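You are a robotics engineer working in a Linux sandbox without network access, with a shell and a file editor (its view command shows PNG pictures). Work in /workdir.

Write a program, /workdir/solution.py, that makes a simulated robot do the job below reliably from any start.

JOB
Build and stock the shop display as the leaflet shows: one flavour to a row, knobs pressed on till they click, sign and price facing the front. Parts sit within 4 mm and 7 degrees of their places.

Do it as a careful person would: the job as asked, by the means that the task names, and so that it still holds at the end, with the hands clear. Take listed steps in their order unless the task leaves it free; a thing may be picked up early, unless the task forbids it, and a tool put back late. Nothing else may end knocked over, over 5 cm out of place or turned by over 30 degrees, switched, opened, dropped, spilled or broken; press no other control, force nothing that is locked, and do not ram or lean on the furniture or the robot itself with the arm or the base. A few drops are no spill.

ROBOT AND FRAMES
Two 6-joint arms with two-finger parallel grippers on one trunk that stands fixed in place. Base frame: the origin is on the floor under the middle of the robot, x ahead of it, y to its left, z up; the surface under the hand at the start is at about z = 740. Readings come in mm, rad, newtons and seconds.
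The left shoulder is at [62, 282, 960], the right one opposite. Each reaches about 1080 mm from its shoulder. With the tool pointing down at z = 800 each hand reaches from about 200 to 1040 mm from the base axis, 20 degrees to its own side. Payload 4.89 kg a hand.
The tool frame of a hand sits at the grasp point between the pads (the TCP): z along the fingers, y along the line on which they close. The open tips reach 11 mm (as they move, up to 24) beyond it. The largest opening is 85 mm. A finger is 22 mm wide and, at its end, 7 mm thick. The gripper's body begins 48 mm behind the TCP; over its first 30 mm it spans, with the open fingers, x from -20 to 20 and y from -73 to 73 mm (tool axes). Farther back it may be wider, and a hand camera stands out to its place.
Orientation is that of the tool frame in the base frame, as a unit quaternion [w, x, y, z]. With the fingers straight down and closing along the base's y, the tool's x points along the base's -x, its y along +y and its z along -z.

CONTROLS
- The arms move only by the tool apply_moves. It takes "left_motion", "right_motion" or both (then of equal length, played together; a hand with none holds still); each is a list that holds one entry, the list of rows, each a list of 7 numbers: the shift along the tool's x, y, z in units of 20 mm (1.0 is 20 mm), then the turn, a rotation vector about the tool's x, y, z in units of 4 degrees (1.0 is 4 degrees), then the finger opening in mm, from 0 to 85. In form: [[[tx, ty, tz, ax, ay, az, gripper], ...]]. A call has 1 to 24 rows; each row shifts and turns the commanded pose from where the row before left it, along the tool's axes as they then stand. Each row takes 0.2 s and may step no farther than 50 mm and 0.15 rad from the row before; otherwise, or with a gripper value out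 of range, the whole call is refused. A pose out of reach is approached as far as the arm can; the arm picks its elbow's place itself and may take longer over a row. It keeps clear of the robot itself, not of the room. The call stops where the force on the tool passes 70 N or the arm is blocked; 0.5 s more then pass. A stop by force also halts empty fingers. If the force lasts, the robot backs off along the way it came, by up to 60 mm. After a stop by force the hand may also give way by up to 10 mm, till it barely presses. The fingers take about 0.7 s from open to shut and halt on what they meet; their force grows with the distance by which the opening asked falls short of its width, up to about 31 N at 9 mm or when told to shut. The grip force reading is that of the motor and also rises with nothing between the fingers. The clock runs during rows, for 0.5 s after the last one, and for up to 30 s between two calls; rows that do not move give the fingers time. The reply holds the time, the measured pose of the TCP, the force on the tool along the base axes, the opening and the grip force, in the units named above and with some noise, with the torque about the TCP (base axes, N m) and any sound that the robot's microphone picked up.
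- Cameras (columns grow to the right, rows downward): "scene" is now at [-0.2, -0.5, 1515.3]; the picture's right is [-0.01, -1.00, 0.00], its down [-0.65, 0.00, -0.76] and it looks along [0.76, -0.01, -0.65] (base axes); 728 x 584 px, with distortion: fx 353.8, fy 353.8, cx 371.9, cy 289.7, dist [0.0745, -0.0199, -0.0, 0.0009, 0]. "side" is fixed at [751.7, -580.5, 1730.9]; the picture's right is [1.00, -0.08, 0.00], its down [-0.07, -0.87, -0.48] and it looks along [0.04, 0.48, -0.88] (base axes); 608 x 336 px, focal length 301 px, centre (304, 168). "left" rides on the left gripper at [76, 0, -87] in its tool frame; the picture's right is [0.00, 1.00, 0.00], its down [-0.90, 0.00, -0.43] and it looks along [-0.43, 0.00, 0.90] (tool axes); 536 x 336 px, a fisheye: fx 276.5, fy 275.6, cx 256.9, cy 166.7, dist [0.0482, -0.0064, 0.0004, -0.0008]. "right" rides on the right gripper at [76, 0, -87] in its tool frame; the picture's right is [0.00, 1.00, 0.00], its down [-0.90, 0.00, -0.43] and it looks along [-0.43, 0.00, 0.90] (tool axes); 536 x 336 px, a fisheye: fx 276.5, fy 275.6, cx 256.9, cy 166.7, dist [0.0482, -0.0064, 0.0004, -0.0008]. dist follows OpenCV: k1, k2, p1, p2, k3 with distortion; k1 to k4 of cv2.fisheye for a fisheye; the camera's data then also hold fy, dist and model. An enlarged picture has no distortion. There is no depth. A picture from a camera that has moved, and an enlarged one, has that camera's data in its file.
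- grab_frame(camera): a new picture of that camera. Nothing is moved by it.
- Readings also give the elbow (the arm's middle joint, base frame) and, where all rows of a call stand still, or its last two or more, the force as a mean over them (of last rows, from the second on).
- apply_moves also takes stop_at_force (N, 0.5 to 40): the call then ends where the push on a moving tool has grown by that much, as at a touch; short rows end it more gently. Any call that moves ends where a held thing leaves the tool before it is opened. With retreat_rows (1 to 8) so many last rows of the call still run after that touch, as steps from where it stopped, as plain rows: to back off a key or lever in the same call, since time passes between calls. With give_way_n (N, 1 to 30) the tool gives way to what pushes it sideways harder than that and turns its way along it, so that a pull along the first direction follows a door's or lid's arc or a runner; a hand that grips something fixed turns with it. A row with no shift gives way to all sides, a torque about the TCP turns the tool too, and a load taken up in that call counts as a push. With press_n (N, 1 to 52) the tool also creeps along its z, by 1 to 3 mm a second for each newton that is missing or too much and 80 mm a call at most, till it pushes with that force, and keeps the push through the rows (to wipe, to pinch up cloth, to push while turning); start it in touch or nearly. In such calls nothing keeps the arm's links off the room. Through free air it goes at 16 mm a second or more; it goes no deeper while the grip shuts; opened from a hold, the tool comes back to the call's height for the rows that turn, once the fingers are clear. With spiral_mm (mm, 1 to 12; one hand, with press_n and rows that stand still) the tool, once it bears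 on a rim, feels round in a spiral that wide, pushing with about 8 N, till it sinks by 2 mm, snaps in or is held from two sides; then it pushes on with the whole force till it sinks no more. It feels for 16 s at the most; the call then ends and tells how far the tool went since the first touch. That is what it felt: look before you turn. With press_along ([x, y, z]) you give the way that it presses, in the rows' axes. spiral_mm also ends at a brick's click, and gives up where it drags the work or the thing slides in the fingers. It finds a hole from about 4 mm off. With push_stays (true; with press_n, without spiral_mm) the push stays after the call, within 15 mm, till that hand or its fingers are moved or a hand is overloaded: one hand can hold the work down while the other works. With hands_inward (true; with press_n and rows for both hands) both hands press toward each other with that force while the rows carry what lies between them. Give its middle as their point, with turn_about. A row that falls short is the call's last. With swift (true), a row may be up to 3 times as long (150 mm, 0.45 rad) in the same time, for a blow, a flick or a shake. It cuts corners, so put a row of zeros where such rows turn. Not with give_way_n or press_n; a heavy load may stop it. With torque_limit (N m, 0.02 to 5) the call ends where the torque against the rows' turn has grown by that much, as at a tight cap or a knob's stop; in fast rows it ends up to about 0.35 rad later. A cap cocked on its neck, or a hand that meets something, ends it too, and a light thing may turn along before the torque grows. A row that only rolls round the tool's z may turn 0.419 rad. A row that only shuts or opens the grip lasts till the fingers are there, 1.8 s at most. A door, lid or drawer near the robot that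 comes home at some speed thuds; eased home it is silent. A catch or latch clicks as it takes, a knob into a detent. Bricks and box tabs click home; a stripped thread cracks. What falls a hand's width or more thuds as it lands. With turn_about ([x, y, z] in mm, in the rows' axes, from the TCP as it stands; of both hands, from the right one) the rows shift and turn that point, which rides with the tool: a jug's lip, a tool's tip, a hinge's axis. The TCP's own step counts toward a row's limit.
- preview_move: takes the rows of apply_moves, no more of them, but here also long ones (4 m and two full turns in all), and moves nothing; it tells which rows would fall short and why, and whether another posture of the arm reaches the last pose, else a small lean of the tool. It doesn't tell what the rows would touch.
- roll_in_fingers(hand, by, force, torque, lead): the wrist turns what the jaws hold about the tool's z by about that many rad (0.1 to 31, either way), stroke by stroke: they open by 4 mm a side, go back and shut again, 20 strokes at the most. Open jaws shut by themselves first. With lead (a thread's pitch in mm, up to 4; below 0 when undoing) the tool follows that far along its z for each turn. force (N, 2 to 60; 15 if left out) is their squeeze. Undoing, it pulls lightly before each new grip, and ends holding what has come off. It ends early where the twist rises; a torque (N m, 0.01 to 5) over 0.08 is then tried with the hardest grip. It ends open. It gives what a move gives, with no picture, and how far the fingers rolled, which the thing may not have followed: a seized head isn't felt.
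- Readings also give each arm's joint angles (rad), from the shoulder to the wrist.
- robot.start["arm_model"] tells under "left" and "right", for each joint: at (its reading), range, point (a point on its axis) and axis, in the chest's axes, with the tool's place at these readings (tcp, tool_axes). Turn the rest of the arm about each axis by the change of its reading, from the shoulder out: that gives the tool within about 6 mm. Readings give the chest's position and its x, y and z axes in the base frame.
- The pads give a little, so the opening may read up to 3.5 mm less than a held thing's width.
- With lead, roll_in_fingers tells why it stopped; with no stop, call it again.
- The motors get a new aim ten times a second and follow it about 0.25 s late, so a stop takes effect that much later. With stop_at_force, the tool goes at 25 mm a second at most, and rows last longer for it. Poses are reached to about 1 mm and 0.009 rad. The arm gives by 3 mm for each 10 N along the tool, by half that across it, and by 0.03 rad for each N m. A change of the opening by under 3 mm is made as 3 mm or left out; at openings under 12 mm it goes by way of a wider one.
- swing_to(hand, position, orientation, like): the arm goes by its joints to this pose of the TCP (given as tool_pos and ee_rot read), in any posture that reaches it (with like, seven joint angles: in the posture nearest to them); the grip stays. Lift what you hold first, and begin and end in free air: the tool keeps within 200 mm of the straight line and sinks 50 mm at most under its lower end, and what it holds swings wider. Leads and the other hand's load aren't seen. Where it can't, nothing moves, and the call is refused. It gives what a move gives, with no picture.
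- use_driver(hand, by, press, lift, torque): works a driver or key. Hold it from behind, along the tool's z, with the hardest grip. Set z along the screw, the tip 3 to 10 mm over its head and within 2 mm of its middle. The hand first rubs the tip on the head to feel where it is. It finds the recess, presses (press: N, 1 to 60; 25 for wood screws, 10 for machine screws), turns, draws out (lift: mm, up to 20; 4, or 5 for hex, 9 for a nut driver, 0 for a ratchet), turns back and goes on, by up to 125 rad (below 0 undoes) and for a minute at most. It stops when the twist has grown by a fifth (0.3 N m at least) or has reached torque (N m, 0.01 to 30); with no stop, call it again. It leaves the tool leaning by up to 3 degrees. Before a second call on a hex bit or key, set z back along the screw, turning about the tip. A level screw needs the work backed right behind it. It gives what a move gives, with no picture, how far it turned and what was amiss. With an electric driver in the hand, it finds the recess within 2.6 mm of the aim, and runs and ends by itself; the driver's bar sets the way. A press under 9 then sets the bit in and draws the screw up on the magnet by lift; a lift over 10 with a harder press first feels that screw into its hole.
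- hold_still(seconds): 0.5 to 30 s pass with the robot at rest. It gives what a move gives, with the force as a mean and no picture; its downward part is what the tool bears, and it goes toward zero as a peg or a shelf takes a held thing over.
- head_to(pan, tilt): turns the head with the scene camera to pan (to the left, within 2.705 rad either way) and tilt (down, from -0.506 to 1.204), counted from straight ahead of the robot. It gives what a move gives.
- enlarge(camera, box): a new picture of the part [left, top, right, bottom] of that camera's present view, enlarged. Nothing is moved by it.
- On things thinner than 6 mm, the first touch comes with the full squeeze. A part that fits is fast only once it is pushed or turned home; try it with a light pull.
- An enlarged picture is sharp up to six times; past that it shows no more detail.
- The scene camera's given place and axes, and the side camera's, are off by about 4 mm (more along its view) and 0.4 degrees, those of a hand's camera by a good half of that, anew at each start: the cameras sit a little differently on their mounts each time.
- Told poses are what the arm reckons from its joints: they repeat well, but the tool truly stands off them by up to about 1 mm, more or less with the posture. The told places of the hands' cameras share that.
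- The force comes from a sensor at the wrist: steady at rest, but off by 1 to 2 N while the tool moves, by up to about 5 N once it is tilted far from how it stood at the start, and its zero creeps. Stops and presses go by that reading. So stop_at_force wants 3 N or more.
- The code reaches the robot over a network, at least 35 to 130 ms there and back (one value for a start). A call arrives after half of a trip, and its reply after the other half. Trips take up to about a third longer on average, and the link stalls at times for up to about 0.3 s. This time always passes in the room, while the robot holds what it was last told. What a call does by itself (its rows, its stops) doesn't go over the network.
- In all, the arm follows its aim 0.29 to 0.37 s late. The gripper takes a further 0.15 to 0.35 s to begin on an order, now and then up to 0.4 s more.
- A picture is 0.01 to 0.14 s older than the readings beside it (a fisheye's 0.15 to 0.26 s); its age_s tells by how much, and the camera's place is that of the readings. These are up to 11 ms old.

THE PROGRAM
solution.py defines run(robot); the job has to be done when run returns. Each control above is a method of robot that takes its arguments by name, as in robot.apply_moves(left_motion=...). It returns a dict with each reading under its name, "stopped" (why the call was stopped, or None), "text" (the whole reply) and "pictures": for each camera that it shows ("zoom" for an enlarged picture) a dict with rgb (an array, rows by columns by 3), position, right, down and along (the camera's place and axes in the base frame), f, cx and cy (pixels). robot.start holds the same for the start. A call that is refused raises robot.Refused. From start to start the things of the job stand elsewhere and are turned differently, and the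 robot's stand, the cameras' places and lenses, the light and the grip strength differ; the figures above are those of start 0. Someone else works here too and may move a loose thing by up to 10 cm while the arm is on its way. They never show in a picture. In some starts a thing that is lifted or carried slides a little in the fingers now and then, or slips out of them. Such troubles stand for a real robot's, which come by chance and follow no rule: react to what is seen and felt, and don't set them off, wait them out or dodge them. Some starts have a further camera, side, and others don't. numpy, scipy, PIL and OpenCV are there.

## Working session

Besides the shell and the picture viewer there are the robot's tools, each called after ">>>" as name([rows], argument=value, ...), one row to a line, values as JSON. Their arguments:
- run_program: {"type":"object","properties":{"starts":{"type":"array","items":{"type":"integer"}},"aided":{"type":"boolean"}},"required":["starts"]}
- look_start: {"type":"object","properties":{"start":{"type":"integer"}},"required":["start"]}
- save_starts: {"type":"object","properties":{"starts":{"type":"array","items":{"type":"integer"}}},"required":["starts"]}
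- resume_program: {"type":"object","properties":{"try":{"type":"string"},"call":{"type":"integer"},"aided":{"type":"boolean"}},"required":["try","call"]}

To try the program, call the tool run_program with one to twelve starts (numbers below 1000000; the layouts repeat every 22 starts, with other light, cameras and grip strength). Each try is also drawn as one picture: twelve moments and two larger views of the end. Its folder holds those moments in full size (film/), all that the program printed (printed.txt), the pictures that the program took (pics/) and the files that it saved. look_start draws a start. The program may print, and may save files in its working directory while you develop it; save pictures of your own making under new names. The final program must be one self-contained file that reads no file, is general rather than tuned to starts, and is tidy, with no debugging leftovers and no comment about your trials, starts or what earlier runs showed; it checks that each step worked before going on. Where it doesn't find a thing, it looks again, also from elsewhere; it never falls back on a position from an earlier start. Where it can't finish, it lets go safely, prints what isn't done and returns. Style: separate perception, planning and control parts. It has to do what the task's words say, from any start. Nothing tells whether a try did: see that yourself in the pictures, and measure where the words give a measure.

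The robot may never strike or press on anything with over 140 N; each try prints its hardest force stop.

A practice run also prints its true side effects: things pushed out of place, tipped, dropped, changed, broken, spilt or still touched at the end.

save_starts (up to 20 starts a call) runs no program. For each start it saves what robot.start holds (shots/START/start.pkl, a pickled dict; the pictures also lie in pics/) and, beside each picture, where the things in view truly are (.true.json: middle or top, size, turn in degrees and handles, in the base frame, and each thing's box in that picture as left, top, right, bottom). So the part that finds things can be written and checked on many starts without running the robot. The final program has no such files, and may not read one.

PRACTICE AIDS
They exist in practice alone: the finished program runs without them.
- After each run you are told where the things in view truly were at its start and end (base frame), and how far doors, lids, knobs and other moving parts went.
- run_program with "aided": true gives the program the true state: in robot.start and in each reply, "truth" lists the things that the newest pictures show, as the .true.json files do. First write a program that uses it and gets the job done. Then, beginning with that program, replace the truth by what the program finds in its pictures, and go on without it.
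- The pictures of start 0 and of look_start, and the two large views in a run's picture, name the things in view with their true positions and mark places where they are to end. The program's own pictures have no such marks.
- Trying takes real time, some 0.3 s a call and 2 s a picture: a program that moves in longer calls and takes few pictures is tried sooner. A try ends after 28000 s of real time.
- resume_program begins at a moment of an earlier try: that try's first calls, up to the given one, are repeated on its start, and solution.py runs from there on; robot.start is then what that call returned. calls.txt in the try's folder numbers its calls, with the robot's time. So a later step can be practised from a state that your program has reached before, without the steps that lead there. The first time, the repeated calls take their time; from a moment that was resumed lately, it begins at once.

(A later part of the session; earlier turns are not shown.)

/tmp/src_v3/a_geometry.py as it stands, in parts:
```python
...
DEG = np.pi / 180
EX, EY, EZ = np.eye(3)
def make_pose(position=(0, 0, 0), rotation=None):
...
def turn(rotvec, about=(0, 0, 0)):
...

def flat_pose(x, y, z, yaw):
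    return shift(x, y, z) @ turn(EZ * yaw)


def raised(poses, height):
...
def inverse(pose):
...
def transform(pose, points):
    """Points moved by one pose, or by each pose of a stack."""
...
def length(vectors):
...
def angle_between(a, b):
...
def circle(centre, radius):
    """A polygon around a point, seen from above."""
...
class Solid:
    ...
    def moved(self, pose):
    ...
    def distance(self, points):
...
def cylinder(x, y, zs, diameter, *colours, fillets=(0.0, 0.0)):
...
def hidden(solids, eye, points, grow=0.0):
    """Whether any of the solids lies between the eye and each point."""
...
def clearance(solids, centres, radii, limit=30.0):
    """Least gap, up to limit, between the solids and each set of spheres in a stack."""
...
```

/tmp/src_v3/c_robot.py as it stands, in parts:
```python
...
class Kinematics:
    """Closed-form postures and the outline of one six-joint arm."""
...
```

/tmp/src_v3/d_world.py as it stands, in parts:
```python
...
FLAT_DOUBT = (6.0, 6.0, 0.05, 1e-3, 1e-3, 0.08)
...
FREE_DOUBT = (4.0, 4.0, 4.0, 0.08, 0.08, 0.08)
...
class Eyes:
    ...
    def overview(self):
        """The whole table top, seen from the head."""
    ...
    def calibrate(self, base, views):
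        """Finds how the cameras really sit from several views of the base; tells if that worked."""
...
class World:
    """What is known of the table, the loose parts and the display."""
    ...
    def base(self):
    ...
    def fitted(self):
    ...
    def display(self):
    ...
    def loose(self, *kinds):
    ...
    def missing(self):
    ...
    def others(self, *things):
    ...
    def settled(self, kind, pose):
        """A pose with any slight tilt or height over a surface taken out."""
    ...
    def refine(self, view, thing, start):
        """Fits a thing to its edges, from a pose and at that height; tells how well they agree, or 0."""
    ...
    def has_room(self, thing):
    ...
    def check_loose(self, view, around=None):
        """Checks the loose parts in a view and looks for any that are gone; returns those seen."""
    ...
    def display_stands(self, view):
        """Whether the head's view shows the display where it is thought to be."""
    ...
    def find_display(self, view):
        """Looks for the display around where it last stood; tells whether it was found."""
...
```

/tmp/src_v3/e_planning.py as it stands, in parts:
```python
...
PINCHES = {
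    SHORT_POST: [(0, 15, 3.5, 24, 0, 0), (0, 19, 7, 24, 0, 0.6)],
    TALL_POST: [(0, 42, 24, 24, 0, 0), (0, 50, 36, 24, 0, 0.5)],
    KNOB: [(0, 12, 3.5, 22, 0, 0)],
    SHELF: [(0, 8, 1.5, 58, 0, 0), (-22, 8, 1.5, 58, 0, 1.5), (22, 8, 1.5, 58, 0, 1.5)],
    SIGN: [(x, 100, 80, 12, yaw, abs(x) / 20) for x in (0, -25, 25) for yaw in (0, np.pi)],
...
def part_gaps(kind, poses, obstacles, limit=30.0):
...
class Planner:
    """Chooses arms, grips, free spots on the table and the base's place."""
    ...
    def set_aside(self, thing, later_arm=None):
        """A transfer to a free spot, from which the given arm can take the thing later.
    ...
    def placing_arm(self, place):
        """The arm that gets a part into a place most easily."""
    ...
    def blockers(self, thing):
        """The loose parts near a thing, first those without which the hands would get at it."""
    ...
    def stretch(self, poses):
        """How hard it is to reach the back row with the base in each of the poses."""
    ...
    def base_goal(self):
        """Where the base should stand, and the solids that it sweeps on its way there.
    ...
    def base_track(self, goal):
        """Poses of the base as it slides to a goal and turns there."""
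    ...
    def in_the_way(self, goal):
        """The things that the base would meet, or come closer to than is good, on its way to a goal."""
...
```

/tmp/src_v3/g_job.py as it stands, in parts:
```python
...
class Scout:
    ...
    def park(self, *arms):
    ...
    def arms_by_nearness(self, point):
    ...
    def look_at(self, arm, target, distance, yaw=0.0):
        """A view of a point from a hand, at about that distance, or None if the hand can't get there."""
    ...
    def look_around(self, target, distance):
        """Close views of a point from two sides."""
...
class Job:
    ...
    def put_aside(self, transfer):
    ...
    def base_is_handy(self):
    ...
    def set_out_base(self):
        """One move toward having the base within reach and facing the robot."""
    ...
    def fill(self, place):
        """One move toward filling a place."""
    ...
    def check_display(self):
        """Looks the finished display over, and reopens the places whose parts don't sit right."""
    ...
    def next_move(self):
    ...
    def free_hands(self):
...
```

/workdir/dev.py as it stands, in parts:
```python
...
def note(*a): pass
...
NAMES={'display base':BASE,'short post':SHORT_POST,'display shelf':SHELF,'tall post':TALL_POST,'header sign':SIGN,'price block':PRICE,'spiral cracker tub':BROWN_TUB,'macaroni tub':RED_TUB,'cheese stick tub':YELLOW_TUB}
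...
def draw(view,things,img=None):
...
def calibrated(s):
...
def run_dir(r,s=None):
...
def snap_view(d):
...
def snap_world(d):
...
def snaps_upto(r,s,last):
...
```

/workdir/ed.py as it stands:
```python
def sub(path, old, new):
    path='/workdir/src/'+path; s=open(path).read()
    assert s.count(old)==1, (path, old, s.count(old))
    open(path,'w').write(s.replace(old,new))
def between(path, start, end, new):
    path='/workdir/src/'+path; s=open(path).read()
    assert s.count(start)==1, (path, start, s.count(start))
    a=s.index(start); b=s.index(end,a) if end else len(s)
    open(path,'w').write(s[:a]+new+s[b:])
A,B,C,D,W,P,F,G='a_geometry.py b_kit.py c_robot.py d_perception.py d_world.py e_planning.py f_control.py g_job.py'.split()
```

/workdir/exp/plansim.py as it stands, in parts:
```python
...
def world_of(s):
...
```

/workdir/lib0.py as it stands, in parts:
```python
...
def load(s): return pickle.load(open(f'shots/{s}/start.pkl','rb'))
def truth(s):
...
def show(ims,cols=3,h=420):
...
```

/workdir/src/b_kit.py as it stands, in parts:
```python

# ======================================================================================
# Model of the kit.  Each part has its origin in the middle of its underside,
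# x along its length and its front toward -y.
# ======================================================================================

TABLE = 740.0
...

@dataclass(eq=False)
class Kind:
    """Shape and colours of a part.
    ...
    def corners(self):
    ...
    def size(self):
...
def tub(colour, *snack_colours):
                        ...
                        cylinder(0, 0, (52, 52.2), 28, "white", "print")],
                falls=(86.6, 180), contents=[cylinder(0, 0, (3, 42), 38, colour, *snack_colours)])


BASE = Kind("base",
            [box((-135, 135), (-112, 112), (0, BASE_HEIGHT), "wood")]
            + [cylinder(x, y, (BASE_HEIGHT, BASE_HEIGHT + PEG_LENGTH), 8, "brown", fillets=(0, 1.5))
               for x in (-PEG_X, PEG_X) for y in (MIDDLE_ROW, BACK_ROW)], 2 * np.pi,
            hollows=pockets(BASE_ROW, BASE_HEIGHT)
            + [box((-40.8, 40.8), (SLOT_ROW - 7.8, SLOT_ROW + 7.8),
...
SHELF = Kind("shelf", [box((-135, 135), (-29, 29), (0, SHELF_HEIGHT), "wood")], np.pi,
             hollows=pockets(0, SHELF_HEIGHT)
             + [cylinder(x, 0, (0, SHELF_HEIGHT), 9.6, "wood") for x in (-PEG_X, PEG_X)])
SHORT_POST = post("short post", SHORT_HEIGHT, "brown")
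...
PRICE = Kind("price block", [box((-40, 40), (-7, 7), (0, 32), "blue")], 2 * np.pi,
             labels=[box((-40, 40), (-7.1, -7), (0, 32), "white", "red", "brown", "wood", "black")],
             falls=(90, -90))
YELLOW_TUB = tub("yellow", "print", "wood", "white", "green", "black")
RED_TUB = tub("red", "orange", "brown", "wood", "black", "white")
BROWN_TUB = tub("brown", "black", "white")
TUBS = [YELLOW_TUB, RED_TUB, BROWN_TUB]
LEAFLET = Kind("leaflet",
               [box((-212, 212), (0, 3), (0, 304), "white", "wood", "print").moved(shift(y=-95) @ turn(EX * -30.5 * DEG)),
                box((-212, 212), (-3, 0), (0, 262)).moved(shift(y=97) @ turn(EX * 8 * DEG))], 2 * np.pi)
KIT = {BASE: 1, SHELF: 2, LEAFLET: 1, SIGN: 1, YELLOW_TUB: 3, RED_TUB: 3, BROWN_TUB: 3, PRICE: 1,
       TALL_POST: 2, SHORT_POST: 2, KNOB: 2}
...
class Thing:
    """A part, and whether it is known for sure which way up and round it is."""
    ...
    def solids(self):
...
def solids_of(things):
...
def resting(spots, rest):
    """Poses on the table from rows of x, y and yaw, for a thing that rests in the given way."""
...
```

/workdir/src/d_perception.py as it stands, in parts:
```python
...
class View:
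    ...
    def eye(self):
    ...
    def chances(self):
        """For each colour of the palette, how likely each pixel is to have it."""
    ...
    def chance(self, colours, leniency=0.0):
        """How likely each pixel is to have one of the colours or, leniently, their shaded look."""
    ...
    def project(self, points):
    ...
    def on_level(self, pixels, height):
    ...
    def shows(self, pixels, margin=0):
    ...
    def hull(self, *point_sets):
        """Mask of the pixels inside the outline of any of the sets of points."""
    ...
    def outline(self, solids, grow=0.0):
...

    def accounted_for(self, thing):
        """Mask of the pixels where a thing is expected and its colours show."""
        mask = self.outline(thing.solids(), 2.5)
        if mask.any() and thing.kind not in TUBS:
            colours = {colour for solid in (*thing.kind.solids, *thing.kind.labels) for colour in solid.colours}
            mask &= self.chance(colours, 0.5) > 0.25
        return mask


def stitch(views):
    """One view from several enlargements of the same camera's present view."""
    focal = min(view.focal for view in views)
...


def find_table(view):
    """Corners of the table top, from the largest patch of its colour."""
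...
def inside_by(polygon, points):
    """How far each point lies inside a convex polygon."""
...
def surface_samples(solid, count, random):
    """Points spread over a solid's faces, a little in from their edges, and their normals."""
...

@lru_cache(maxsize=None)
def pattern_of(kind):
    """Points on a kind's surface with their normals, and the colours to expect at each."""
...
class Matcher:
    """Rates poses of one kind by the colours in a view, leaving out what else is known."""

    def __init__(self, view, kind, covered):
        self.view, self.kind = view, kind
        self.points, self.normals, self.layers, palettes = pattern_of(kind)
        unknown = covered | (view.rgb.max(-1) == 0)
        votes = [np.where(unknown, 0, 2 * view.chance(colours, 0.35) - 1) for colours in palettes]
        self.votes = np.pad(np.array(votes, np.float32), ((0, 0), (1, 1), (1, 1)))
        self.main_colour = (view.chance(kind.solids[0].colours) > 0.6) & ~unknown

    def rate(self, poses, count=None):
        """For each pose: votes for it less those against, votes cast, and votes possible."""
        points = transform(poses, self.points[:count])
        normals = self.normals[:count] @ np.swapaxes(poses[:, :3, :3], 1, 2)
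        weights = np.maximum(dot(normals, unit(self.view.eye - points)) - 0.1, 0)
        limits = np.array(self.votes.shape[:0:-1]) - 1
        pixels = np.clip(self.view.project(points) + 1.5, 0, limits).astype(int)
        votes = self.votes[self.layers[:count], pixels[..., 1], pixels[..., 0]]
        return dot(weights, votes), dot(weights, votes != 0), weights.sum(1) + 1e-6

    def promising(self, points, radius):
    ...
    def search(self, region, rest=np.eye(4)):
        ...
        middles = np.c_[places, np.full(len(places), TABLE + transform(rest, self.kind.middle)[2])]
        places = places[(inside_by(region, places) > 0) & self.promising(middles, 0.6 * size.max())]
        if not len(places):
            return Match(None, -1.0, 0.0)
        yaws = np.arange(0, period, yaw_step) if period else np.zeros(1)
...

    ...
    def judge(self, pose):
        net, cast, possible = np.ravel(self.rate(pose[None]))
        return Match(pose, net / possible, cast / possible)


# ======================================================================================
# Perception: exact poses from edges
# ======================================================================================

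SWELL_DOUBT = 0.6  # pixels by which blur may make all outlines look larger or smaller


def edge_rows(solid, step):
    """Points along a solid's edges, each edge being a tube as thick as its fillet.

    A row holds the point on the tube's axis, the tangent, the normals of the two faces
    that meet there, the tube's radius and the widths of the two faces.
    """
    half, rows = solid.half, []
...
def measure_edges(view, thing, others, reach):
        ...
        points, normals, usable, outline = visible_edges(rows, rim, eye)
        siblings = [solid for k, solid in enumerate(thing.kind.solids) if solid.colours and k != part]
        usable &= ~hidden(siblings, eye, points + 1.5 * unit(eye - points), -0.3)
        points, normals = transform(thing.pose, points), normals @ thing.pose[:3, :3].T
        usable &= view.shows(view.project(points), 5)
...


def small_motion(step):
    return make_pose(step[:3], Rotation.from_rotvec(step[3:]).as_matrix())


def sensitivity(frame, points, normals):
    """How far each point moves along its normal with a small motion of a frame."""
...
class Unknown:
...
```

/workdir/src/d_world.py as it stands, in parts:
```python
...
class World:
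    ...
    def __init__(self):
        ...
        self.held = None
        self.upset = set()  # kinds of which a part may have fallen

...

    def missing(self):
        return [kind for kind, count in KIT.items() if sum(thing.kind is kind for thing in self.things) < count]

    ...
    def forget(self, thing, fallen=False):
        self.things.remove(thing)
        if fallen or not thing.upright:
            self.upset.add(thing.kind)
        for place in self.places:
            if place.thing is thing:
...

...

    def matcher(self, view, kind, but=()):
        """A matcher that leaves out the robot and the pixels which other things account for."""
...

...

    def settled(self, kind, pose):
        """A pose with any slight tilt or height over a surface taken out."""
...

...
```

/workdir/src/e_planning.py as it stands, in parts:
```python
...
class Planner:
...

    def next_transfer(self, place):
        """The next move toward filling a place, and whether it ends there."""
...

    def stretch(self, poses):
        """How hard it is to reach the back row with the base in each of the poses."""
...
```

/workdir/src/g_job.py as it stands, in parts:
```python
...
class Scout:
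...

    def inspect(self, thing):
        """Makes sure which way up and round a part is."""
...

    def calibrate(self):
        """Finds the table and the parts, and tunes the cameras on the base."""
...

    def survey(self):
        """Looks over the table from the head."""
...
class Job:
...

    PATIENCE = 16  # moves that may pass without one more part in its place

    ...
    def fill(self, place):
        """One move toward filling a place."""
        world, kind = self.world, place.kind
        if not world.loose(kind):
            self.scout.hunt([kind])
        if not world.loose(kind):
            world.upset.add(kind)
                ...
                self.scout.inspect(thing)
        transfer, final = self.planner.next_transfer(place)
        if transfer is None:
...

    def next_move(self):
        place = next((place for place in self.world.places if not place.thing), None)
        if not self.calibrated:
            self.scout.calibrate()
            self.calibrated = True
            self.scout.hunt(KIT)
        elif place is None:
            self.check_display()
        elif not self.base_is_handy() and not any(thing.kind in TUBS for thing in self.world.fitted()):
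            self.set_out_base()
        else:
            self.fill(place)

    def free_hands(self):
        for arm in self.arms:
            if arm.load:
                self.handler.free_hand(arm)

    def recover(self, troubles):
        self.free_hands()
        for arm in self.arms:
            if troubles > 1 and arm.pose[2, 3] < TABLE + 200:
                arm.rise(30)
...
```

View /workdir/pics/m.png

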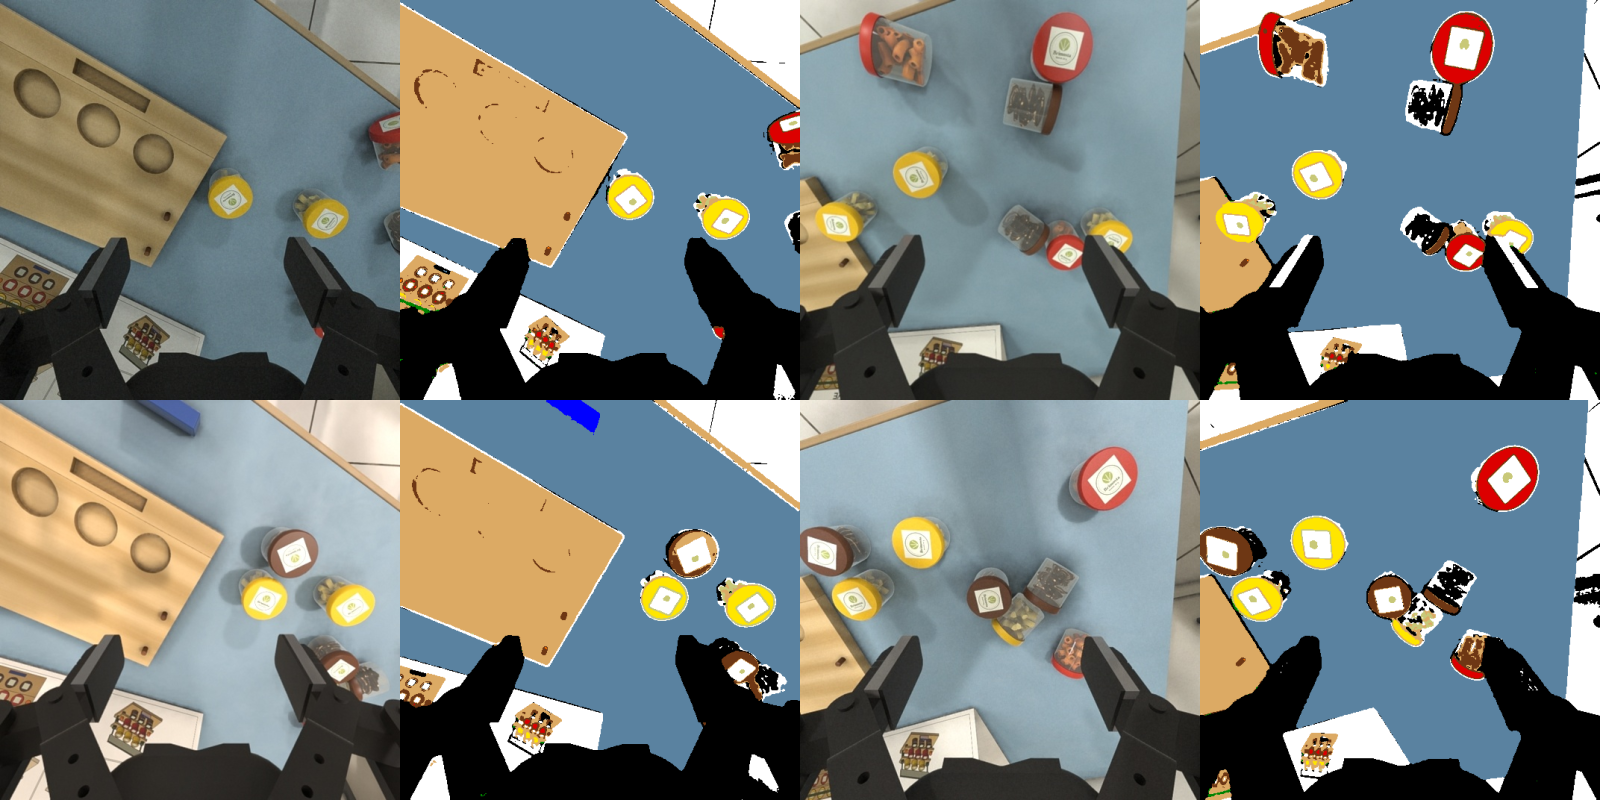

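```bash
cd /workdir && python3 - <<'E'
from ed import *
sub(B,'''contents=[cylinder(0, 0, (3, 42), 38, colour, *snack_colours)])''','''contents=(cylinder(0, 0, (0, 42), 45, "white", "black", *snack_colours),))''')
sub(B,'''YELLOW_TUB = tub("yellow", "print", "wood", "white", "green", "black")
RED_TUB = tub("red", "orange", "brown", "wood", "black", "white")
BROWN_TUB = tub("brown", "black", "white")
TUBS = [YELLOW_TUB, RED_TUB, BROWN_TUB]
''','''TUBS = YELLOW_TUB, RED_TUB, BROWN_TUB = tub("yellow", "print", "wood"), tub("red", "brown", "wood", "orange"), tub("brown")
''')
between(D,'''    def accounted_for(self, thing):''','''def stitch(views):''','''    def accounted_for(self, thing):
        """Mask of the pixels where a thing is expected and its colours show."""
        kind = thing.kind
        mask = self.outline(thing.solids(), 2.5)
        if mask.any() and not kind.contents:
            colours = {colour for solid in (kind.solids[0], *kind.labels) for colour in solid.colours}
            mask &= (self.chance(colours, 0.5) > 0.25) | self.outline(thing.solids()[1:] * (kind is not LEAFLET), 1.5)
        return mask


''')
between(D,'''@lru_cache(maxsize=None)
def pattern_of(kind):''','''@dataclass
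class Match:''','''def palettes_of(kind):
    return sorted({solid.colours for solid in (*kind.solids, *kind.labels, *kind.contents) if solid.colours})


@lru_cache(maxsize=None)
def pattern_of(kind, upright):
    """Points on a kind's surface with their normals, and the palette to expect at each."""
    random = np.random.default_rng(0)
    coloured = [solid for solid in (*kind.solids, *(() if upright else kind.contents)) if solid.colours]
    shares = np.array([np.sqrt(solid.half @ np.roll(solid.half, 1)) for solid in coloured])
    palettes, rows = palettes_of(kind), []
    for solid, share in zip(coloured, shares / shares.sum()):
        points, normals = surface_samples(solid, int(500 * share), random)
        layers = np.full(len(points), palettes.index(solid.colours))
        for label in kind.labels:
            layers[label.distance(points) < 0.05] = palettes.index(label.colours)
        neighbours = coloured if solid in kind.contents else kind.solids
        exposed = [other.distance(points) > 0.5 for other in neighbours if other is not solid]
        sunk = points - normals * (1 - np.abs(normals[:, 2:])) * min(2.0, 0.25 * solid.half.min())
        rows.append(np.c_[sunk, normals, layers][np.all(exposed + [layers >= 0], 0)])
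    rows = random.permutation(np.vstack(rows))
    return rows[:, :3], rows[:, 3:6], rows[:, 6].astype(int)


''')
sub(A,'''@dataclass
class Solid:''','''@dataclass(eq=False)
class Solid:''')
sub(D,'''        self.points, self.normals, self.layers, palettes = pattern_of(kind)
''','')
sub(D,'''for colours in palettes]
        self.votes''','''for colours in palettes_of(kind)]
        self.votes''')
sub(D,'''        points = transform(poses, self.points[:count])
        normals = self.normals[:count] @ np.swapaxes(poses[:, :3, :3], 1, 2)
''','''        points, normals, layers = (part[:count] for part in pattern_of(self.kind, poses[0, 2, 2] > 0.8))
        points, normals = transform(poses, points), normals @ np.swapaxes(poses[:, :3, :3], 1, 2)
''')
sub(D,'''self.votes[self.layers[:count], pixels''','''self.votes[layers, pixels''')
sub(D,'''        return Match(pose, net / possible, cast / possible)
''','''        return Match(pose, net / possible, cast / possible)


def tumble(matchers, pose):
    """The pose near a given one, at any height and tilt, that the colours in several views bear out best."""
    random, middle = np.random.default_rng(0), matchers[0].kind.middle
    doubt = np.r_[np.full(3, 7.0), np.full(3, min(0.3, 22 / matchers[0].kind.size.max()))]
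    for scale in (1, 0.8, 0.6, 0.4, 0.25):
        steps = random.normal(size=(300, 6)) * doubt * scale
        frame = make_pose(transform(pose, middle))
        poses = frame @ small_motion(np.vstack([np.zeros(6), steps])) @ inverse(frame) @ pose
        rates = np.array([matcher.rate(poses, 150) for matcher in matchers])
        best = np.argsort(-(rates[:, 0] / rates[:, 2]).sum(0)[1:])[:15]
        pose = frame @ small_motion(steps[best].mean(0)) @ inverse(frame) @ pose
    return pose
''')
sub(D,'''def small_motion(step):
    return make_pose(step[:3], Rotation.from_rotvec(step[3:]).as_matrix())


''','')
sub(A,'''def flat_pose(''','''def small_motion(steps):
    """Poses from rows of a shift and a rotation vector."""
    poses = np.tile(np.eye(4), steps.shape[:-1] + (1, 1))
    poses[..., :3, 3], poses[..., :3, :3] = steps[..., :3], Rotation.from_rotvec(steps[..., 3:]).as_matrix()
    return poses


def flat_pose(''')
sub(D,'''        siblings = [solid for k, solid in enumerate(thing.kind.solids) if solid.colours and k != part]
''','''        siblings = [solid for k, solid in enumerate(thing.kind.solids) if solid.colours and k != part]
        siblings += thing.kind.contents * (part == 0 and not thing.upright)
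''')
between(W,'''    def matcher(self, view, kind, but=()):''','''    def settled(self''','''    def covered(self, view, but=(), margin=3.0):
        """Mask of the pixels that the robot and the known things account for."""
        return np.any([view.outline(view.blockers, margin)] + [view.accounted_for(thing) for thing in self.others(*but)], 0)

    def matcher(self, view, kind, but=()):
        covered = self.covered(view, but)
        if kind is LEAFLET:
            covered |= ~view.hull(np.c_[self.table, np.full(4, TABLE)])
        elif self.upset:
            covered |= view.outline(solids_of(self.loose(LEAFLET)), 3.0)
        return Matcher(view, kind, covered)

    def levels(self):
        """Outline and height over the table of each surface on which a part can land."""
        boards = [thing.solids()[0] for thing in self.others(self.held) if thing.kind in (BASE, SHELF)]
        tops = [board.corners()[[1, 3, 7, 5]] for board in boards]
        return [(self.table, 0.0)] + [(top[:, :2], top[0, 2] - TABLE) for top in tops]

    def find(self, view, kind):
        """One more part of a kind that stands on the table in a view, or None."""
        match = self.matcher(view, kind).search(self.table)
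        thing = Thing(kind, match.pose, sure=not self.upset and kind is not PRICE)
        if match.good and (kind is LEAFLET or self.refine(view, thing, match.pose)) and self.has_room(thing):
            note("found", kind.name, thing.pose[:3, 3], match.score, match.share)  #D
            return thing
        return None

    def find_missing(self, view):
        """Looks for the parts whose whereabouts aren't known; returns those found."""
        known = len(self.things)
        for kind in self.missing():
            while kind in self.missing() and (thing := self.find(view, kind)):
                self.things.append(thing)
        return self.things[known:]

    def strays(self, view):
        """Points where a view shows something unknown, first those with the colours of the missing parts."""
        rows, columns = np.indices(view.rgb.shape[:2])
        ground = view.on_level(np.c_[columns.ravel(), rows.ravel()], TABLE)
        over_work = (inside_by(self.table, ground) > 8).reshape(rows.shape) | view.outline(solids_of(self.display()))
        known = self.covered(view, margin=8.0) | view.outline(solids_of(self.loose(LEAFLET)), 8.0)
        strange = over_work & ~known & (view.chances["table"] < 0.3) & (view.rgb.max(-1) > 0)
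        strange = cv2.morphologyEx(strange.astype(np.uint8), cv2.MORPH_OPEN, np.ones((4, 4), np.uint8))
        count, patches, _, centres = cv2.connectedComponentsWithStats(strange)
        colours = {colour for kind in self.missing() for colour in kind.solids[0].colours}
        weights = np.bincount(patches.ravel(), (0.2 + view.chance(colours)).ravel())
        found = []
        for patch in range(1, count):
            ray = view.on_level(centres[[patch] * 40], TABLE + np.linspace(170, 14, 40)[:, None])
            free = clearance(solids_of(self.things), ray[:, None], np.array([8.0])) > 0
            point = ray[max(np.cumprod(free).sum() - 1, 0)]
            found.append((weights[patch] * (length(point - view.eye) / view.focal) ** 2, point))
        return [point for area, point in sorted(found, key=lambda stray: -stray[0]) if area > 90]

    def identify(self, views, point, kind):
        """How well close views bear out a part of a kind near a point, lying any way, and that part."""
        matchers, best = [self.matcher(view, kind) for view in views], (0.0, None)
        heights = {round(height) for region, height in self.levels() if inside_by(region, point) > -40}
        matches = [matcher.search(circle(point, 45 + kind.size.max() / 4), raised(rest, height))
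                   for height, rest, matcher in itertools.product(heights, kind.rests, matchers)]
        starts = sorted((match.pose for match in matches if match.good),
                        key=lambda pose: -sum(matcher.judge(pose).score for matcher in matchers))
        for start in starts[:5]:
            thing = Thing(kind, tumble(matchers, start))
            unknown = Unknown([thing], make_pose(thing.middle()), FREE_DOUBT)
            fit_edges(views, [unknown], self.things, 4.0)
            for pose in (thing.pose, thing.pose @ turn(EZ * np.pi)):
                judged = [matcher.judge(pose) for matcher in matchers]
                score = sum(match.score for match in judged) / max(sum(match.share for match in judged), 0.5)
                note("  lies", kind.name, transform(pose, kind.middle), pose[2, 2], unknown.agreement, unknown.count, score)  #D
                merit = unknown.agreement + score + 0.03 * thing.upright
                if unknown.borne_out and score > 0.4 and merit > max(best[0], 1.15) and self.has_room(thing):
                    best = (merit, Thing(kind, self.settled(kind, pose)))
        return best

''')
sub(W,'''        self.upset = set()  # kinds of which a part may have fallen''','''        self.upset = False  # whether parts may have fallen''')
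sub(W,'''        if fallen or not thing.upright:
            self.upset.add(thing.kind)
''','''        self.upset |= fallen or not thing.upright
''')
E
cat > exp/fallen.py <<'E'
from dev import *
import dev
np.set_printoptions(precision=1,suppress=True)
if os.environ.get('V'): dev.note=lambda *a: print('   ',*[round(x,2) if isinstance(x,float) else x for x in a])
ims=[]
for s in sys.argv[1:]:
    S=snaps_upto(19,s,3000); sc=[n for n in S if S[n]['camera']=='scene']
    T=pickle.load(open(run_dir(19,s)+'/truth.pkl','rb'))[-1][1]
    over=stitch([snap_view(S[n]) for n in sc[-3:]]); over.blockers=snap_view(S[sc[-1]]).blockers
    hands=[snap_view(S[n]) for n in S if sc[-4]<n<sc[-3]]
    W=snap_world(S[sc[-1]]); W.things=[t for t in W.things if t.kind in (BASE,LEAFLET,SHELF)]; W.held=None; W.upset=True
    def around(p):
        def cost(v):
            px=v.project(p); 
            if not v.shows(px,45) or v.outline(v.blockers,20)[int(px[1]),int(px[0])]: return 1e4
            return length(v.eye-p)
        a=sorted(hands,key=cost); b=[v for v in a[1:] if cost(v)<1e4 and angle_between(v.eye-p,a[0].eye-p)>.3]
        return [a[0]]+b[:1]
    def ident(p,kinds):
        t0=time.time(); vs=around(p); m,t=max((W.identify(vs,p,k) for k in kinds),key=lambda o:o[0])
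        if t:
            W.things.append(t); e=min(((length(t.middle()-q['centre']),q['tilt']) for q in T if NAMES.get(q['name']) is t.kind),default=(0,0))
            print(' ',p,len(vs),t.kind.name,'merit %.2f tilt %.0f'%(m,np.degrees(np.arccos(np.clip(t.pose[2,2],-1,1)))),'err %.1f truetilt %d  %.1fs'%(*e,time.time()-t0))
        else: print(' ',p,len(vs),'nothing',[k.name for k in kinds] if len(kinds)<2 else '')
        return t
    for t in W.find_missing(over):
        W.things.remove(t); 
        if t.kind in TUBS and 0: W.things.append(t); continue
        ident(t.middle(),[t.kind])
    print('strays'); done=[]
    while W.missing():
        P=[p for p in W.strays(over) if all(length(p-q)>25 for q in done)]
        if not P: break
        if not ident(P[0],W.missing()): done.append(P[0])
    print(s,'missing',[k.name for k in W.missing()])
    ims.append(draw(over,[t for t in W.things if t.kind not in(LEAFLET,BASE,SHELF)])[130:560])
show(ims,1,430)
E
time python3 exp/fallen.py 2
```

```text
  [ 857.3 -456.3  797. ] 1 header sign merit 1.49 tilt 0 err 0.2 truetilt 0  1.2s
  [784.5  20.8 766. ] 2 yellow tub merit 1.85 tilt 0 err 123.3 truetilt 0  1.2s
  [752.6 140.4 766. ] 1 yellow tub merit 1.79 tilt 0 err 5.4 truetilt 0  0.3s
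  [893.9 342.9 766. ] 1 yellow tub merit 1.89 tilt 0 err 248.5 truetilt 0  0.4s
  [675.3 313.3 766. ] 1 red tub merit 1.84 tilt 0 err 1.3 truetilt 0  0.4s
  [901.3 286.5 766. ] 1 red tub merit 1.87 tilt 0 err 1.0 truetilt 0  0.5s
  [ 694.  -359.5  750. ] 2 knob merit 1.72 tilt 7 err 0.0 truetilt 0  1.2s
  [ 648. -275.  750.] 1 knob merit 2.03 tilt 10 err 0.0 truetilt 0  0.3s
strays
  [ 850.3 -395.9  754. ] 1 short post merit 1.81 tilt 90 err 2.1 truetilt 90  0.9s
  [ 870.2 -405.1  754. ] 1 tall post merit 1.77 tilt 99 err 1.9 truetilt 90  0.7s
  [642.2 160.9 754. ] 1 red tub merit 1.64 tilt 78 err 14.1 truetilt 86  0.9s
  [ 919.2 -409.3  754. ] 2 tall post merit 1.50 tilt 90 err 1.0 truetilt 90  1.3s
  [ 674.1 -484.   762. ] 1 short post merit 1.57 tilt 14 err 18.8 truetilt 109  0.9s
  [727.9 282.3 754. ] 2 brown tub merit 1.62 tilt 84 err 2.0 truetilt 86  0.8s
  [876.5 235.6 754. ] 2 brown tub merit 1.67 tilt 86 err 2.0 truetilt 86  1.0s
  [644.2 177.5 782. ] 1 nothing 
  [ 734.7 -159.2  770. ] 2 nothing 
2 missing ['brown tub', 'price block']
real	0m18.343s
user	0m18.441s
sys	0m0.574s
```

```bash
cd /workdir && cat exp/plansim.py && python3 - <<'E'
from ed import *
sub(W,'''    def missing(self):''','''    def astray(self):
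        """The loose parts that don't stand on the table."""
        return [thing for thing in self.loose() if thing.pose[2, 2] < np.cos(6 * DEG) or thing.pose[2, 3] > TABLE + 6]

    def missing(self):''')
between(P,'''    def next_transfer(self, place):''','''    def stretch(self''','''    def make_room(self, things):
        """A transfer that takes away a part which hinders the hands from getting at any of the things."""
        return next(filter(None, (self.set_aside(other) for thing in things for other in self.blockers(thing))), None)

    def tidy_up(self):
        """The next move toward having all loose parts stand on the table, or None."""
        things = sorted(self.world.astray(), key=lambda thing: -thing.middle()[2])
        return next(filter(None, map(self.set_aside, things)), None) or self.make_room(things)

    def next_transfer(self, place):
        """The next move toward filling a place, and whether it ends there."""
        goal, direct = self.world.goal(place), []
        things = sorted((thing for thing in self.world.loose(place.kind) if thing.upright),
                        key=lambda thing: length(thing.middle() - goal[:3, 3]))
        for thing in things:
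            if not any(transfer.cost < 7 for transfer in direct):
                direct += filter(None, [self.direct(thing, place)])
        best = min(direct, key=lambda transfer: transfer.cost, default=None)
        if best and best.cost < 11:
            return best, True
        arm = self.placing_arm(place)
        for thing in things:
            if self.moved_aside.count(thing) < (1 if best else 2):
                transfer = self.set_aside(thing, arm)
                if transfer and (best is None or transfer.cost < best.cost - 2):
                    return transfer, False
        return (best, True) if best else (self.make_room(things), False)

''')
between(G,'''    def inspect(self, thing):''','''    def calibrate(self):''','''    def identify(self, point, kinds, instead_of=None):
        """Looks at a point from close by and takes note of the part that lies there; tells if there is one."""
        world = self.world
        views = self.look_around(point, 210 + 0.4 * max(kind.size.max() for kind in kinds))
        world.things = world.others(instead_of)
        _, thing = max((world.identify(views, point, kind) for kind in kinds), key=lambda option: option[0])
        note("identified", point, thing and (thing.kind.name, thing.middle(), thing.pose[:3, 2]))  #D
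        if thing:
            world.things.append(thing)
        return thing is not None

    def inspect(self, thing):
        """Makes sure which way up and round a part is."""
        if not self.identify(thing.middle(), [thing.kind], thing):
            self.world.upset = True
            raise Trouble(f"the {thing.kind.name} is not seen from close by")

''')
between(G,'''    def survey(self):''','''

# ======================================================================================
# Control: handling''','''    def lost_kinds(self):
        return [kind for kind in self.world.missing() if kind in PINCHES]

    def track_down(self, view, dismissed):
        """Takes a close look at what a view leaves unexplained, as long as parts are missing."""
        while self.lost_kinds() and len(dismissed) < 10:
            points = [point for point in self.world.strays(view)
                      if all(length((point - other)[:2]) > 25 for other in dismissed)]
            if not points:
                return
            self.world.upset = True
            if not self.identify(points[0], self.lost_kinds()):
                dismissed.append(points[0])

    def survey(self):
        """Looks over the table from the head and, as long as parts are missing, from the hands."""
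        world, dismissed = self.world, []
        self.park(*self.arms)
        view = self.eyes.overview()
        if not world.display_stands(view) and not world.find_display(view):
            raise Trouble("the display is not to be seen")
        world.check_loose(view)
        self.track_down(view, dismissed)
        middle = world.table.mean(0)
        for (x, yaw), y in itertools.product(((100, 0), (-170, 0), (160, 70), (-60, -70)), (0, -330, 330)):
            target = np.r_[middle + (x, y), TABLE]
            if world.missing() and (view := self.look_at(self.arms_by_nearness(target)[0], target, 380, yaw * DEG)):
                world.check_loose(view)
                self.track_down(view, dismissed)
        world.upset &= bool(world.missing())
''')
between(G,'''        world, kind = self.world, place.kind
        if not world.loose(kind):
            self.scout.hunt''','''        transfer, final = self.planner.next_transfer''','''        world, kind = self.world, place.kind
        if not world.loose(kind):
            raise Trouble(f"no {kind.name} is to be found")
''')
between(G,'''    def next_move(self):''','''    def free_hands(self):''','''    def next_move(self):
        world = self.world
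        place = next((place for place in world.places if not place.thing), None)
        unsure = [thing for thing in world.loose(*PINCHES) if not thing.sure]
        if not self.calibrated:
            self.scout.calibrate()
            self.calibrated = True
            if world.missing():
                self.scout.survey()
        elif place is None:
            self.check_display()
        elif unsure:
            self.scout.inspect(unsure[0])
        elif transfer := self.planner.tidy_up():
            note("plan tidy False", transfer.thing.kind.name, transfer.arm.name, transfer.cost, transfer.start[:3, 2], transfer.end[:3, 2], transfer.end[:3, 3])  #D
            self.put_aside(transfer)
        elif not self.base_is_handy() and not any(thing.kind in TUBS for thing in world.fitted()):
            self.set_out_base()
        else:
            self.fill(place)

''')
sub(G,"PATIENCE = 16","PATIENCE = 30")
E
```

```text
from dev import *
import pickle
def world_of(s):
    f=f'/tmp/world{s}.pkl'
    if os.path.exists(f):
        tab,L=pickle.load(open(f,'rb')); W=World(); W.table=tab; K={k.name:k for k in KIT}; W.things=[Thing(K[n],p) for n,p in L]; return W
    T,w,B,O,tab=calibrated(s); W=World(); W.table=find_table(w); W.find_missing(w); m=[k.name for k in W.missing()]
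    for v in O:
        if W.missing(): W.find_missing(v)
    err=[min(length(q.pose[:2,3]-t.pose[:2,3]) for q in W.things if q.kind is t.kind) for t in T if any(q.kind is t.kind for q in W.things)]
    l=W.loose(LEAFLET)[0]
    print('world',s,m,[k.name for k in W.missing()],'err %.1f'%max(err),l.pose[:2,3].round(),round(yaw_of(l.pose)/DEG))
    pickle.dump((W.table,[(t.kind.name,t.pose) for t in W.things]),open(f,'wb')); return W
def desc(t):
    tool=t.start@t.grip.tool; e=t.end@t.grip.tool
    return '%s %s t%d c%.1f'%(t.thing.kind.name[:6],t.arm.name[0],round(t.arm.coordinates(e)[5]/DEG),t.cost)+('' if t.spare_opening==12 else ' lean')
def sim(s):
    W=world_of(s); st=load(s); P=Planner(W,[Kinematics(n,st) for n in('left','right')]); t0=time.time(); out=[]
    g=P.base_goal(); out.append('base (%d,%d,%d)->(%d,%d,%d)'%(*W.base.pose[:2,3],yaw_of(W.base.pose)/DEG,*g[:2,3],yaw_of(g)/DEG))
    P.reserved=[BASE.solids[0].moved(p) for p in P.base_track(g)]
    for t in P.in_the_way(g):
        x=P.set_aside(t)
        if not x: out.append('FAIL aside '+t.kind.name); continue
        out.append('aside '+desc(x)); t.pose=x.end
    x=P.base_grip(g); out.append(desc(x) if x else 'FAIL base'); W.base.pose=g; P.reserved=[]
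    for p in W.places:
        for i in range(4):
            x,final=P.next_transfer(p)
            if not x: out.append('FAIL '+p.name); break
            x.thing.pose=x.end; out.append(('' if final else 'ASIDE ')+desc(x))
            if final: p.thing=x.thing; break
            P.moved_aside.append(x.thing)
    print(s,'%.0fs'%(time.time()-t0),'; '.join(out),flush=True)
if __name__=='__main__':
    for s in map(int,sys.argv[1:]): sim(s)
```

```bash
cd /workdir && cat > exp/fallsim.py <<'E'
from exp.plansim import *
import collections
rng=np.random.default_rng(int(os.environ.get('SEED',0))); st=load(0); arms=[Kinematics(n,st) for n in('left','right')]
def setup(s,kind):
    W=world_of(s); P=Planner(W,arms); g=P.base_goal()
    for t in P.in_the_way(g):
        P.reserved=[BASE.solids[0].moved(p) for p in P.base_track(g)]
        x=P.set_aside(t); P.reserved=[]
        if x: t.pose=x.end
    W.base.pose=g
    places=[p for p in W.places if p.kind is kind]; target=places[rng.integers(len(places))]
    for p in W.places:
        if p is target: break
        t=min(W.loose(p.kind),key=lambda t:length(t.middle()-g[:3,3])); t.pose=W.goal(p); p.thing=t
    t=min(W.loose(kind),key=lambda t:length(t.middle()-g[:3,3])); return W,P,t,target
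def drop(W,t,target,rest):
    a,b=t.middle()[:2],W.goal(target)[:2,3]
    for _ in range(300):
        xy=a+(b-a)*rng.uniform()+rng.normal(size=2)*50
        h=max([h for r,h in W.levels() if inside_by(r,xy)>8],default=None)
        if h is None: continue
        t.pose=raised(resting(np.r_[xy,rng.uniform(0,7)][None],rest)[0],h)
        if part_gaps(t.kind,t.pose[None],solids_of(W.others(t)))[0]>-1.5: return h
for name in sys.argv[1].split(','):
    kind=[k for k in KIT if k.name.startswith(name)][0]
    for r,rest in enumerate(kind.rests):
        if r==0: continue
        res=[]; t0=time.time()
        for i in range(int(sys.argv[2])):
            s=int(rng.integers(11)); W,P,t,target=setup(s,kind); h=drop(W,t,target,rest); p0=t.pose; steps=''
            while W.astray() and len(steps)<6:
                x=P.tidy_up()
                if not x: break
                steps+='b' if x.thing is not t else 'u' if x.end[2,2]>.8 else 'l'; x.thing.pose=x.end; P.moved_aside.append(x.thing)
            res.append(steps if not W.astray() else 'FAIL(%s s%d %s %s h%d)'%(steps,s,transform(inverse(W.base.pose)@p0,kind.middle)[:2].round(),(inverse(W.base.pose)@p0)[:2,2].round(1),h))
        print(kind.name,kind.falls[r-1],'%.0fs'%(time.time()-t0),' '.join(res),flush=True)
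E
(timeout 560 python3 exp/fallsim.py short,tall,knob,price 10 > /tmp/a.txt 2>&1 &) ; timeout 560 python3 exp/fallsim.py yellow,brown,header 10; sleep 5; cat /tmp/a.txt
```

```text
world 9 ['short post'] [] err 3.0 [1119. -145.] -97
world 6 ['short post'] ['short post'] err 406.0 [1169.   67.] -100Traceback (most recent call last):
  File "/workdir/exp/fallsim.py", line 30, in <module>
    s=int(rng.integers(11)); W,P,t,target=setup(s,kind); h=drop(W,t,target,rest); p0=t.pose; steps=''
                                          ~~~~~^^^^^^^^
  File "/workdir/exp/fallsim.py", line 14, in setup
    t=min(W.loose(p.kind),key=lambda t:length(t.middle()-g[:3,3])); t.pose=W.goal(p); p.thing=t
ValueError: min() iterable argument is empty
```

```bash
cd /workdir && cat /tmp/a.txt | tail -5; cat > exp/t1.py <<'E'
from dev import *
import dev
dev.note=lambda *a: print('   ',*[np.round(x,2) if not isinstance(x,str) else x for x in a]) if 'post' in str(a) else 0
T,w,B,O,tab=calibrated(6); W=World(); W.table=find_table(w); W.find_missing(w)
print([t.pose[:2,3] for t in T if t.kind is SHORT_POST])
ims=[draw(w,W.things)[100:500,900:1500]]
for v in O:
    m=W.matcher(v,SHORT_POST).search(W.table); print(m.score,m.share,None if m.pose is None else m.pose[:2,3])
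    if m.good:
        t=Thing(SHORT_POST,m.pose); u=Unknown([t],t.pose,FLAT_DOUBT); fit_edges([v],[u],W.things,4); print(u.agreement,u.count,W.has_room(t))
    if v.camera=='right': ims.append(draw(v,W.things))
show(ims,3,420)
E
python3 exp/t1.py
```

```text
    found tall post [ 929.98 -470.    740.  ] 0.85 1.0
    found tall post [ 960.81 -326.7   740.  ] 0.84 1.0
    found short post [ 669.09 -269.28  740.  ] 0.98 1.0
[array([1075., -279.]), array([ 669., -270.])]
0.15312103310612307 0.18429024049681048 [1134.12642415  177.6509196 ]
0.27588279753148004 0.40763716350692925 [1129.79309082  173.48425293]
0.0 0 True
0.12082177656281778 0.17367975915580863 [805.04309082  -9.76574707]
0.34763172104392176 0.36952662653301577 [1115.79309082   -8.01574707]
```

View /workdir/pics/m.png

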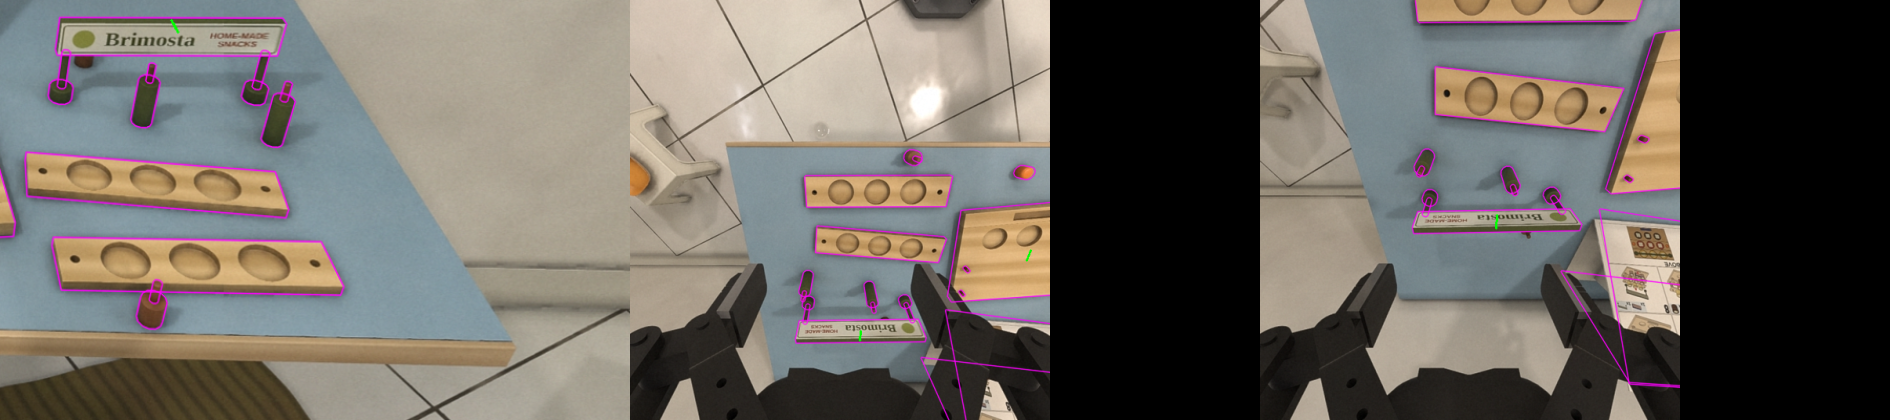

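```bash
cd /workdir && pkill -f fallsim; python3 - <<'E'
from ed import *
sub(D,'''    """Rates poses of one kind by the colours in a view, leaving out what else is known."""

    def __init__(self, view, kind, covered):
        self.view, self.kind = view, kind
''','''    """Rates poses of one kind by the colours in a view, but for covered pixels and places behind screens."""

    def __init__(self, view, kind, covered, screens=()):
        self.view, self.kind, self.screens = view, kind, screens
''')
sub(D,'''        places = places[(inside_by(region, places) > 0) & self.promising(middles, 0.6 * size.max())]
''','''        places = places[(inside_by(region, places) > 0) & self.promising(middles, 0.6 * size.max())
                        & ~hidden(self.screens, self.view.eye, middles, 8.0)]
''')
sub(W,'''        elif self.upset:
            covered |= view.outline(solids_of(self.loose(LEAFLET)), 3.0)
        return Matcher(view, kind, covered)''','''        return Matcher(view, kind, covered, solids_of(self.loose(LEAFLET)))''')
s=open('exp/plansim.py').read()
s=s.replace("    err=[","    W.things+=[t for t in T if t.kind in W.missing() and min(length(q.middle()-t.middle()) for q in W.things)>15]\n    err=[")
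open('exp/plansim.py','w').write(s)
E
rm -f /tmp/world*.pkl; python3 -c "
from exp.plansim import *
for s in range(11): world_of(s)"
(timeout 450 python3 exp/fallsim.py short,tall,knob,price 10 > /tmp/a.txt 2>&1 &) ; timeout 450 python3 exp/fallsim.py yellow,brown,header 10; sleep 5; cat /tmp/a.txt
```

```text
world 0 [] [] err 2.8 [1121.  103.] -93
world 1 ['short post'] [] err 2.7 [1153.  -74.] -102
world 2 [] [] err 2.8 [1132.  -71.] -102
world 3 [] [] err 3.8 [1122.  -86.] -90
world 4 ['short post'] [] err 2.5 [1134.  -16.] -101
world 5 [] [] err 3.7 [1130.  -19.] -97
world 6 ['short post'] [] err 1.3 [1169.   67.] -100
world 7 [] [] err 2.2 [1138.  -86.] -92
world 8 [] [] err 1.7 [1123.   11.] -91
world 9 ['short post'] [] err 3.0 [1119. -145.] -97
world 10 ['short post'] [] err 0.9 [1142.  -65.] -94
yellow tub 86.6 40s FAIL(bb s9 [-73. 148.] [-0.8 -0.6] h0) FAIL(llllll s6 [-168.   61.] [-0.8 -0.6] h0) u u u lu lu lu FAIL(bb s9 [-43.  17.] [-0.9  0.4] h58) FAIL(bbbbbb s10 [-176.   38.] [-0. -1.] h0)
yellow tub 180 36s lu lu FAIL(bb s6 [-165.  114.] [0. 0.] h0) FAIL( s7 [-261.  367.] [0. 0.] h0) lu lu FAIL(bbb s7 [-54.  43.] [-0. -0.] h20) lu lu lu
brown tub 86.6 28s lu u u lu lu FAIL(bbbb s7 [174.  81.] [-0. -1.] h0) u FAIL( s7 [-127.  143.] [0.9 0.4] h0) u u
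brown tub 180 38s lu FAIL(bb s7 [214.  48.] [ 0. -0.] h0) lu lu lu lu lu lu lu lu
header sign 94 39s u lu u u lu u FAIL( s2 [237. 274.] [-0.6 -0.8] h0) u FAIL( s8 [216. 194.] [0.9 0.5] h0) u
header sign -94 43s FAIL( s8 [158. 251.] [ 0.9 -0.4] h0) u u FAIL( s0 [205. 232.] [-0.  1.] h0) u u u lu lu u
short post 90 24s FAIL(bbbb s9 [380. 188.] [ 0.8 -0.6] h0) u u u u lu lu lu u FAIL(b s10 [134. 317.] [0.8 0.7] h0)
tall post 90 26s u lu lu lu u u FAIL(b s9 [308. 323.] [-0.7  0.7] h0) u FAIL(bbbb s9 [241. 208.] [ 0.8 -0.6] h0) lu
knob 90 18s u u u lu u lu u u u u
knob 180 34s FAIL(bbb s6 [-192.  -96.] [0. 0.] h0) FAIL(b s5 [-45. -15.] [0. 0.] h20) FAIL( s7 [135.  30.] [-0. -0.] h0) FAIL( s6 [203.  46.] [0. 0.] h0) FAIL( s1 [17. -8.] [0. 0.] h20) FAIL(bbb s2 [243. -51.] [0. 0.] h0) FAIL( s8 [289. -11.] [0. 0.] h0) FAIL( s0 [249. -67.] [-0. -0.] h0) FAIL(bbb s5 [469. 231.] [-0.  0.] h0) FAIL(b s7 [140. -44.] [ 0. -0.] h0)
price block 90 19s u u u u u u u u u lu
price block -90 22s u u FAIL( s8 [-369.   27.] [0.2 1. ] h0) u lu u u FAIL( s6 [-125.  -69.] [-0.9  0.5] h20) u FAIL(llllll s7 [203. -34.] [-0.8 -0.6] h0)
```

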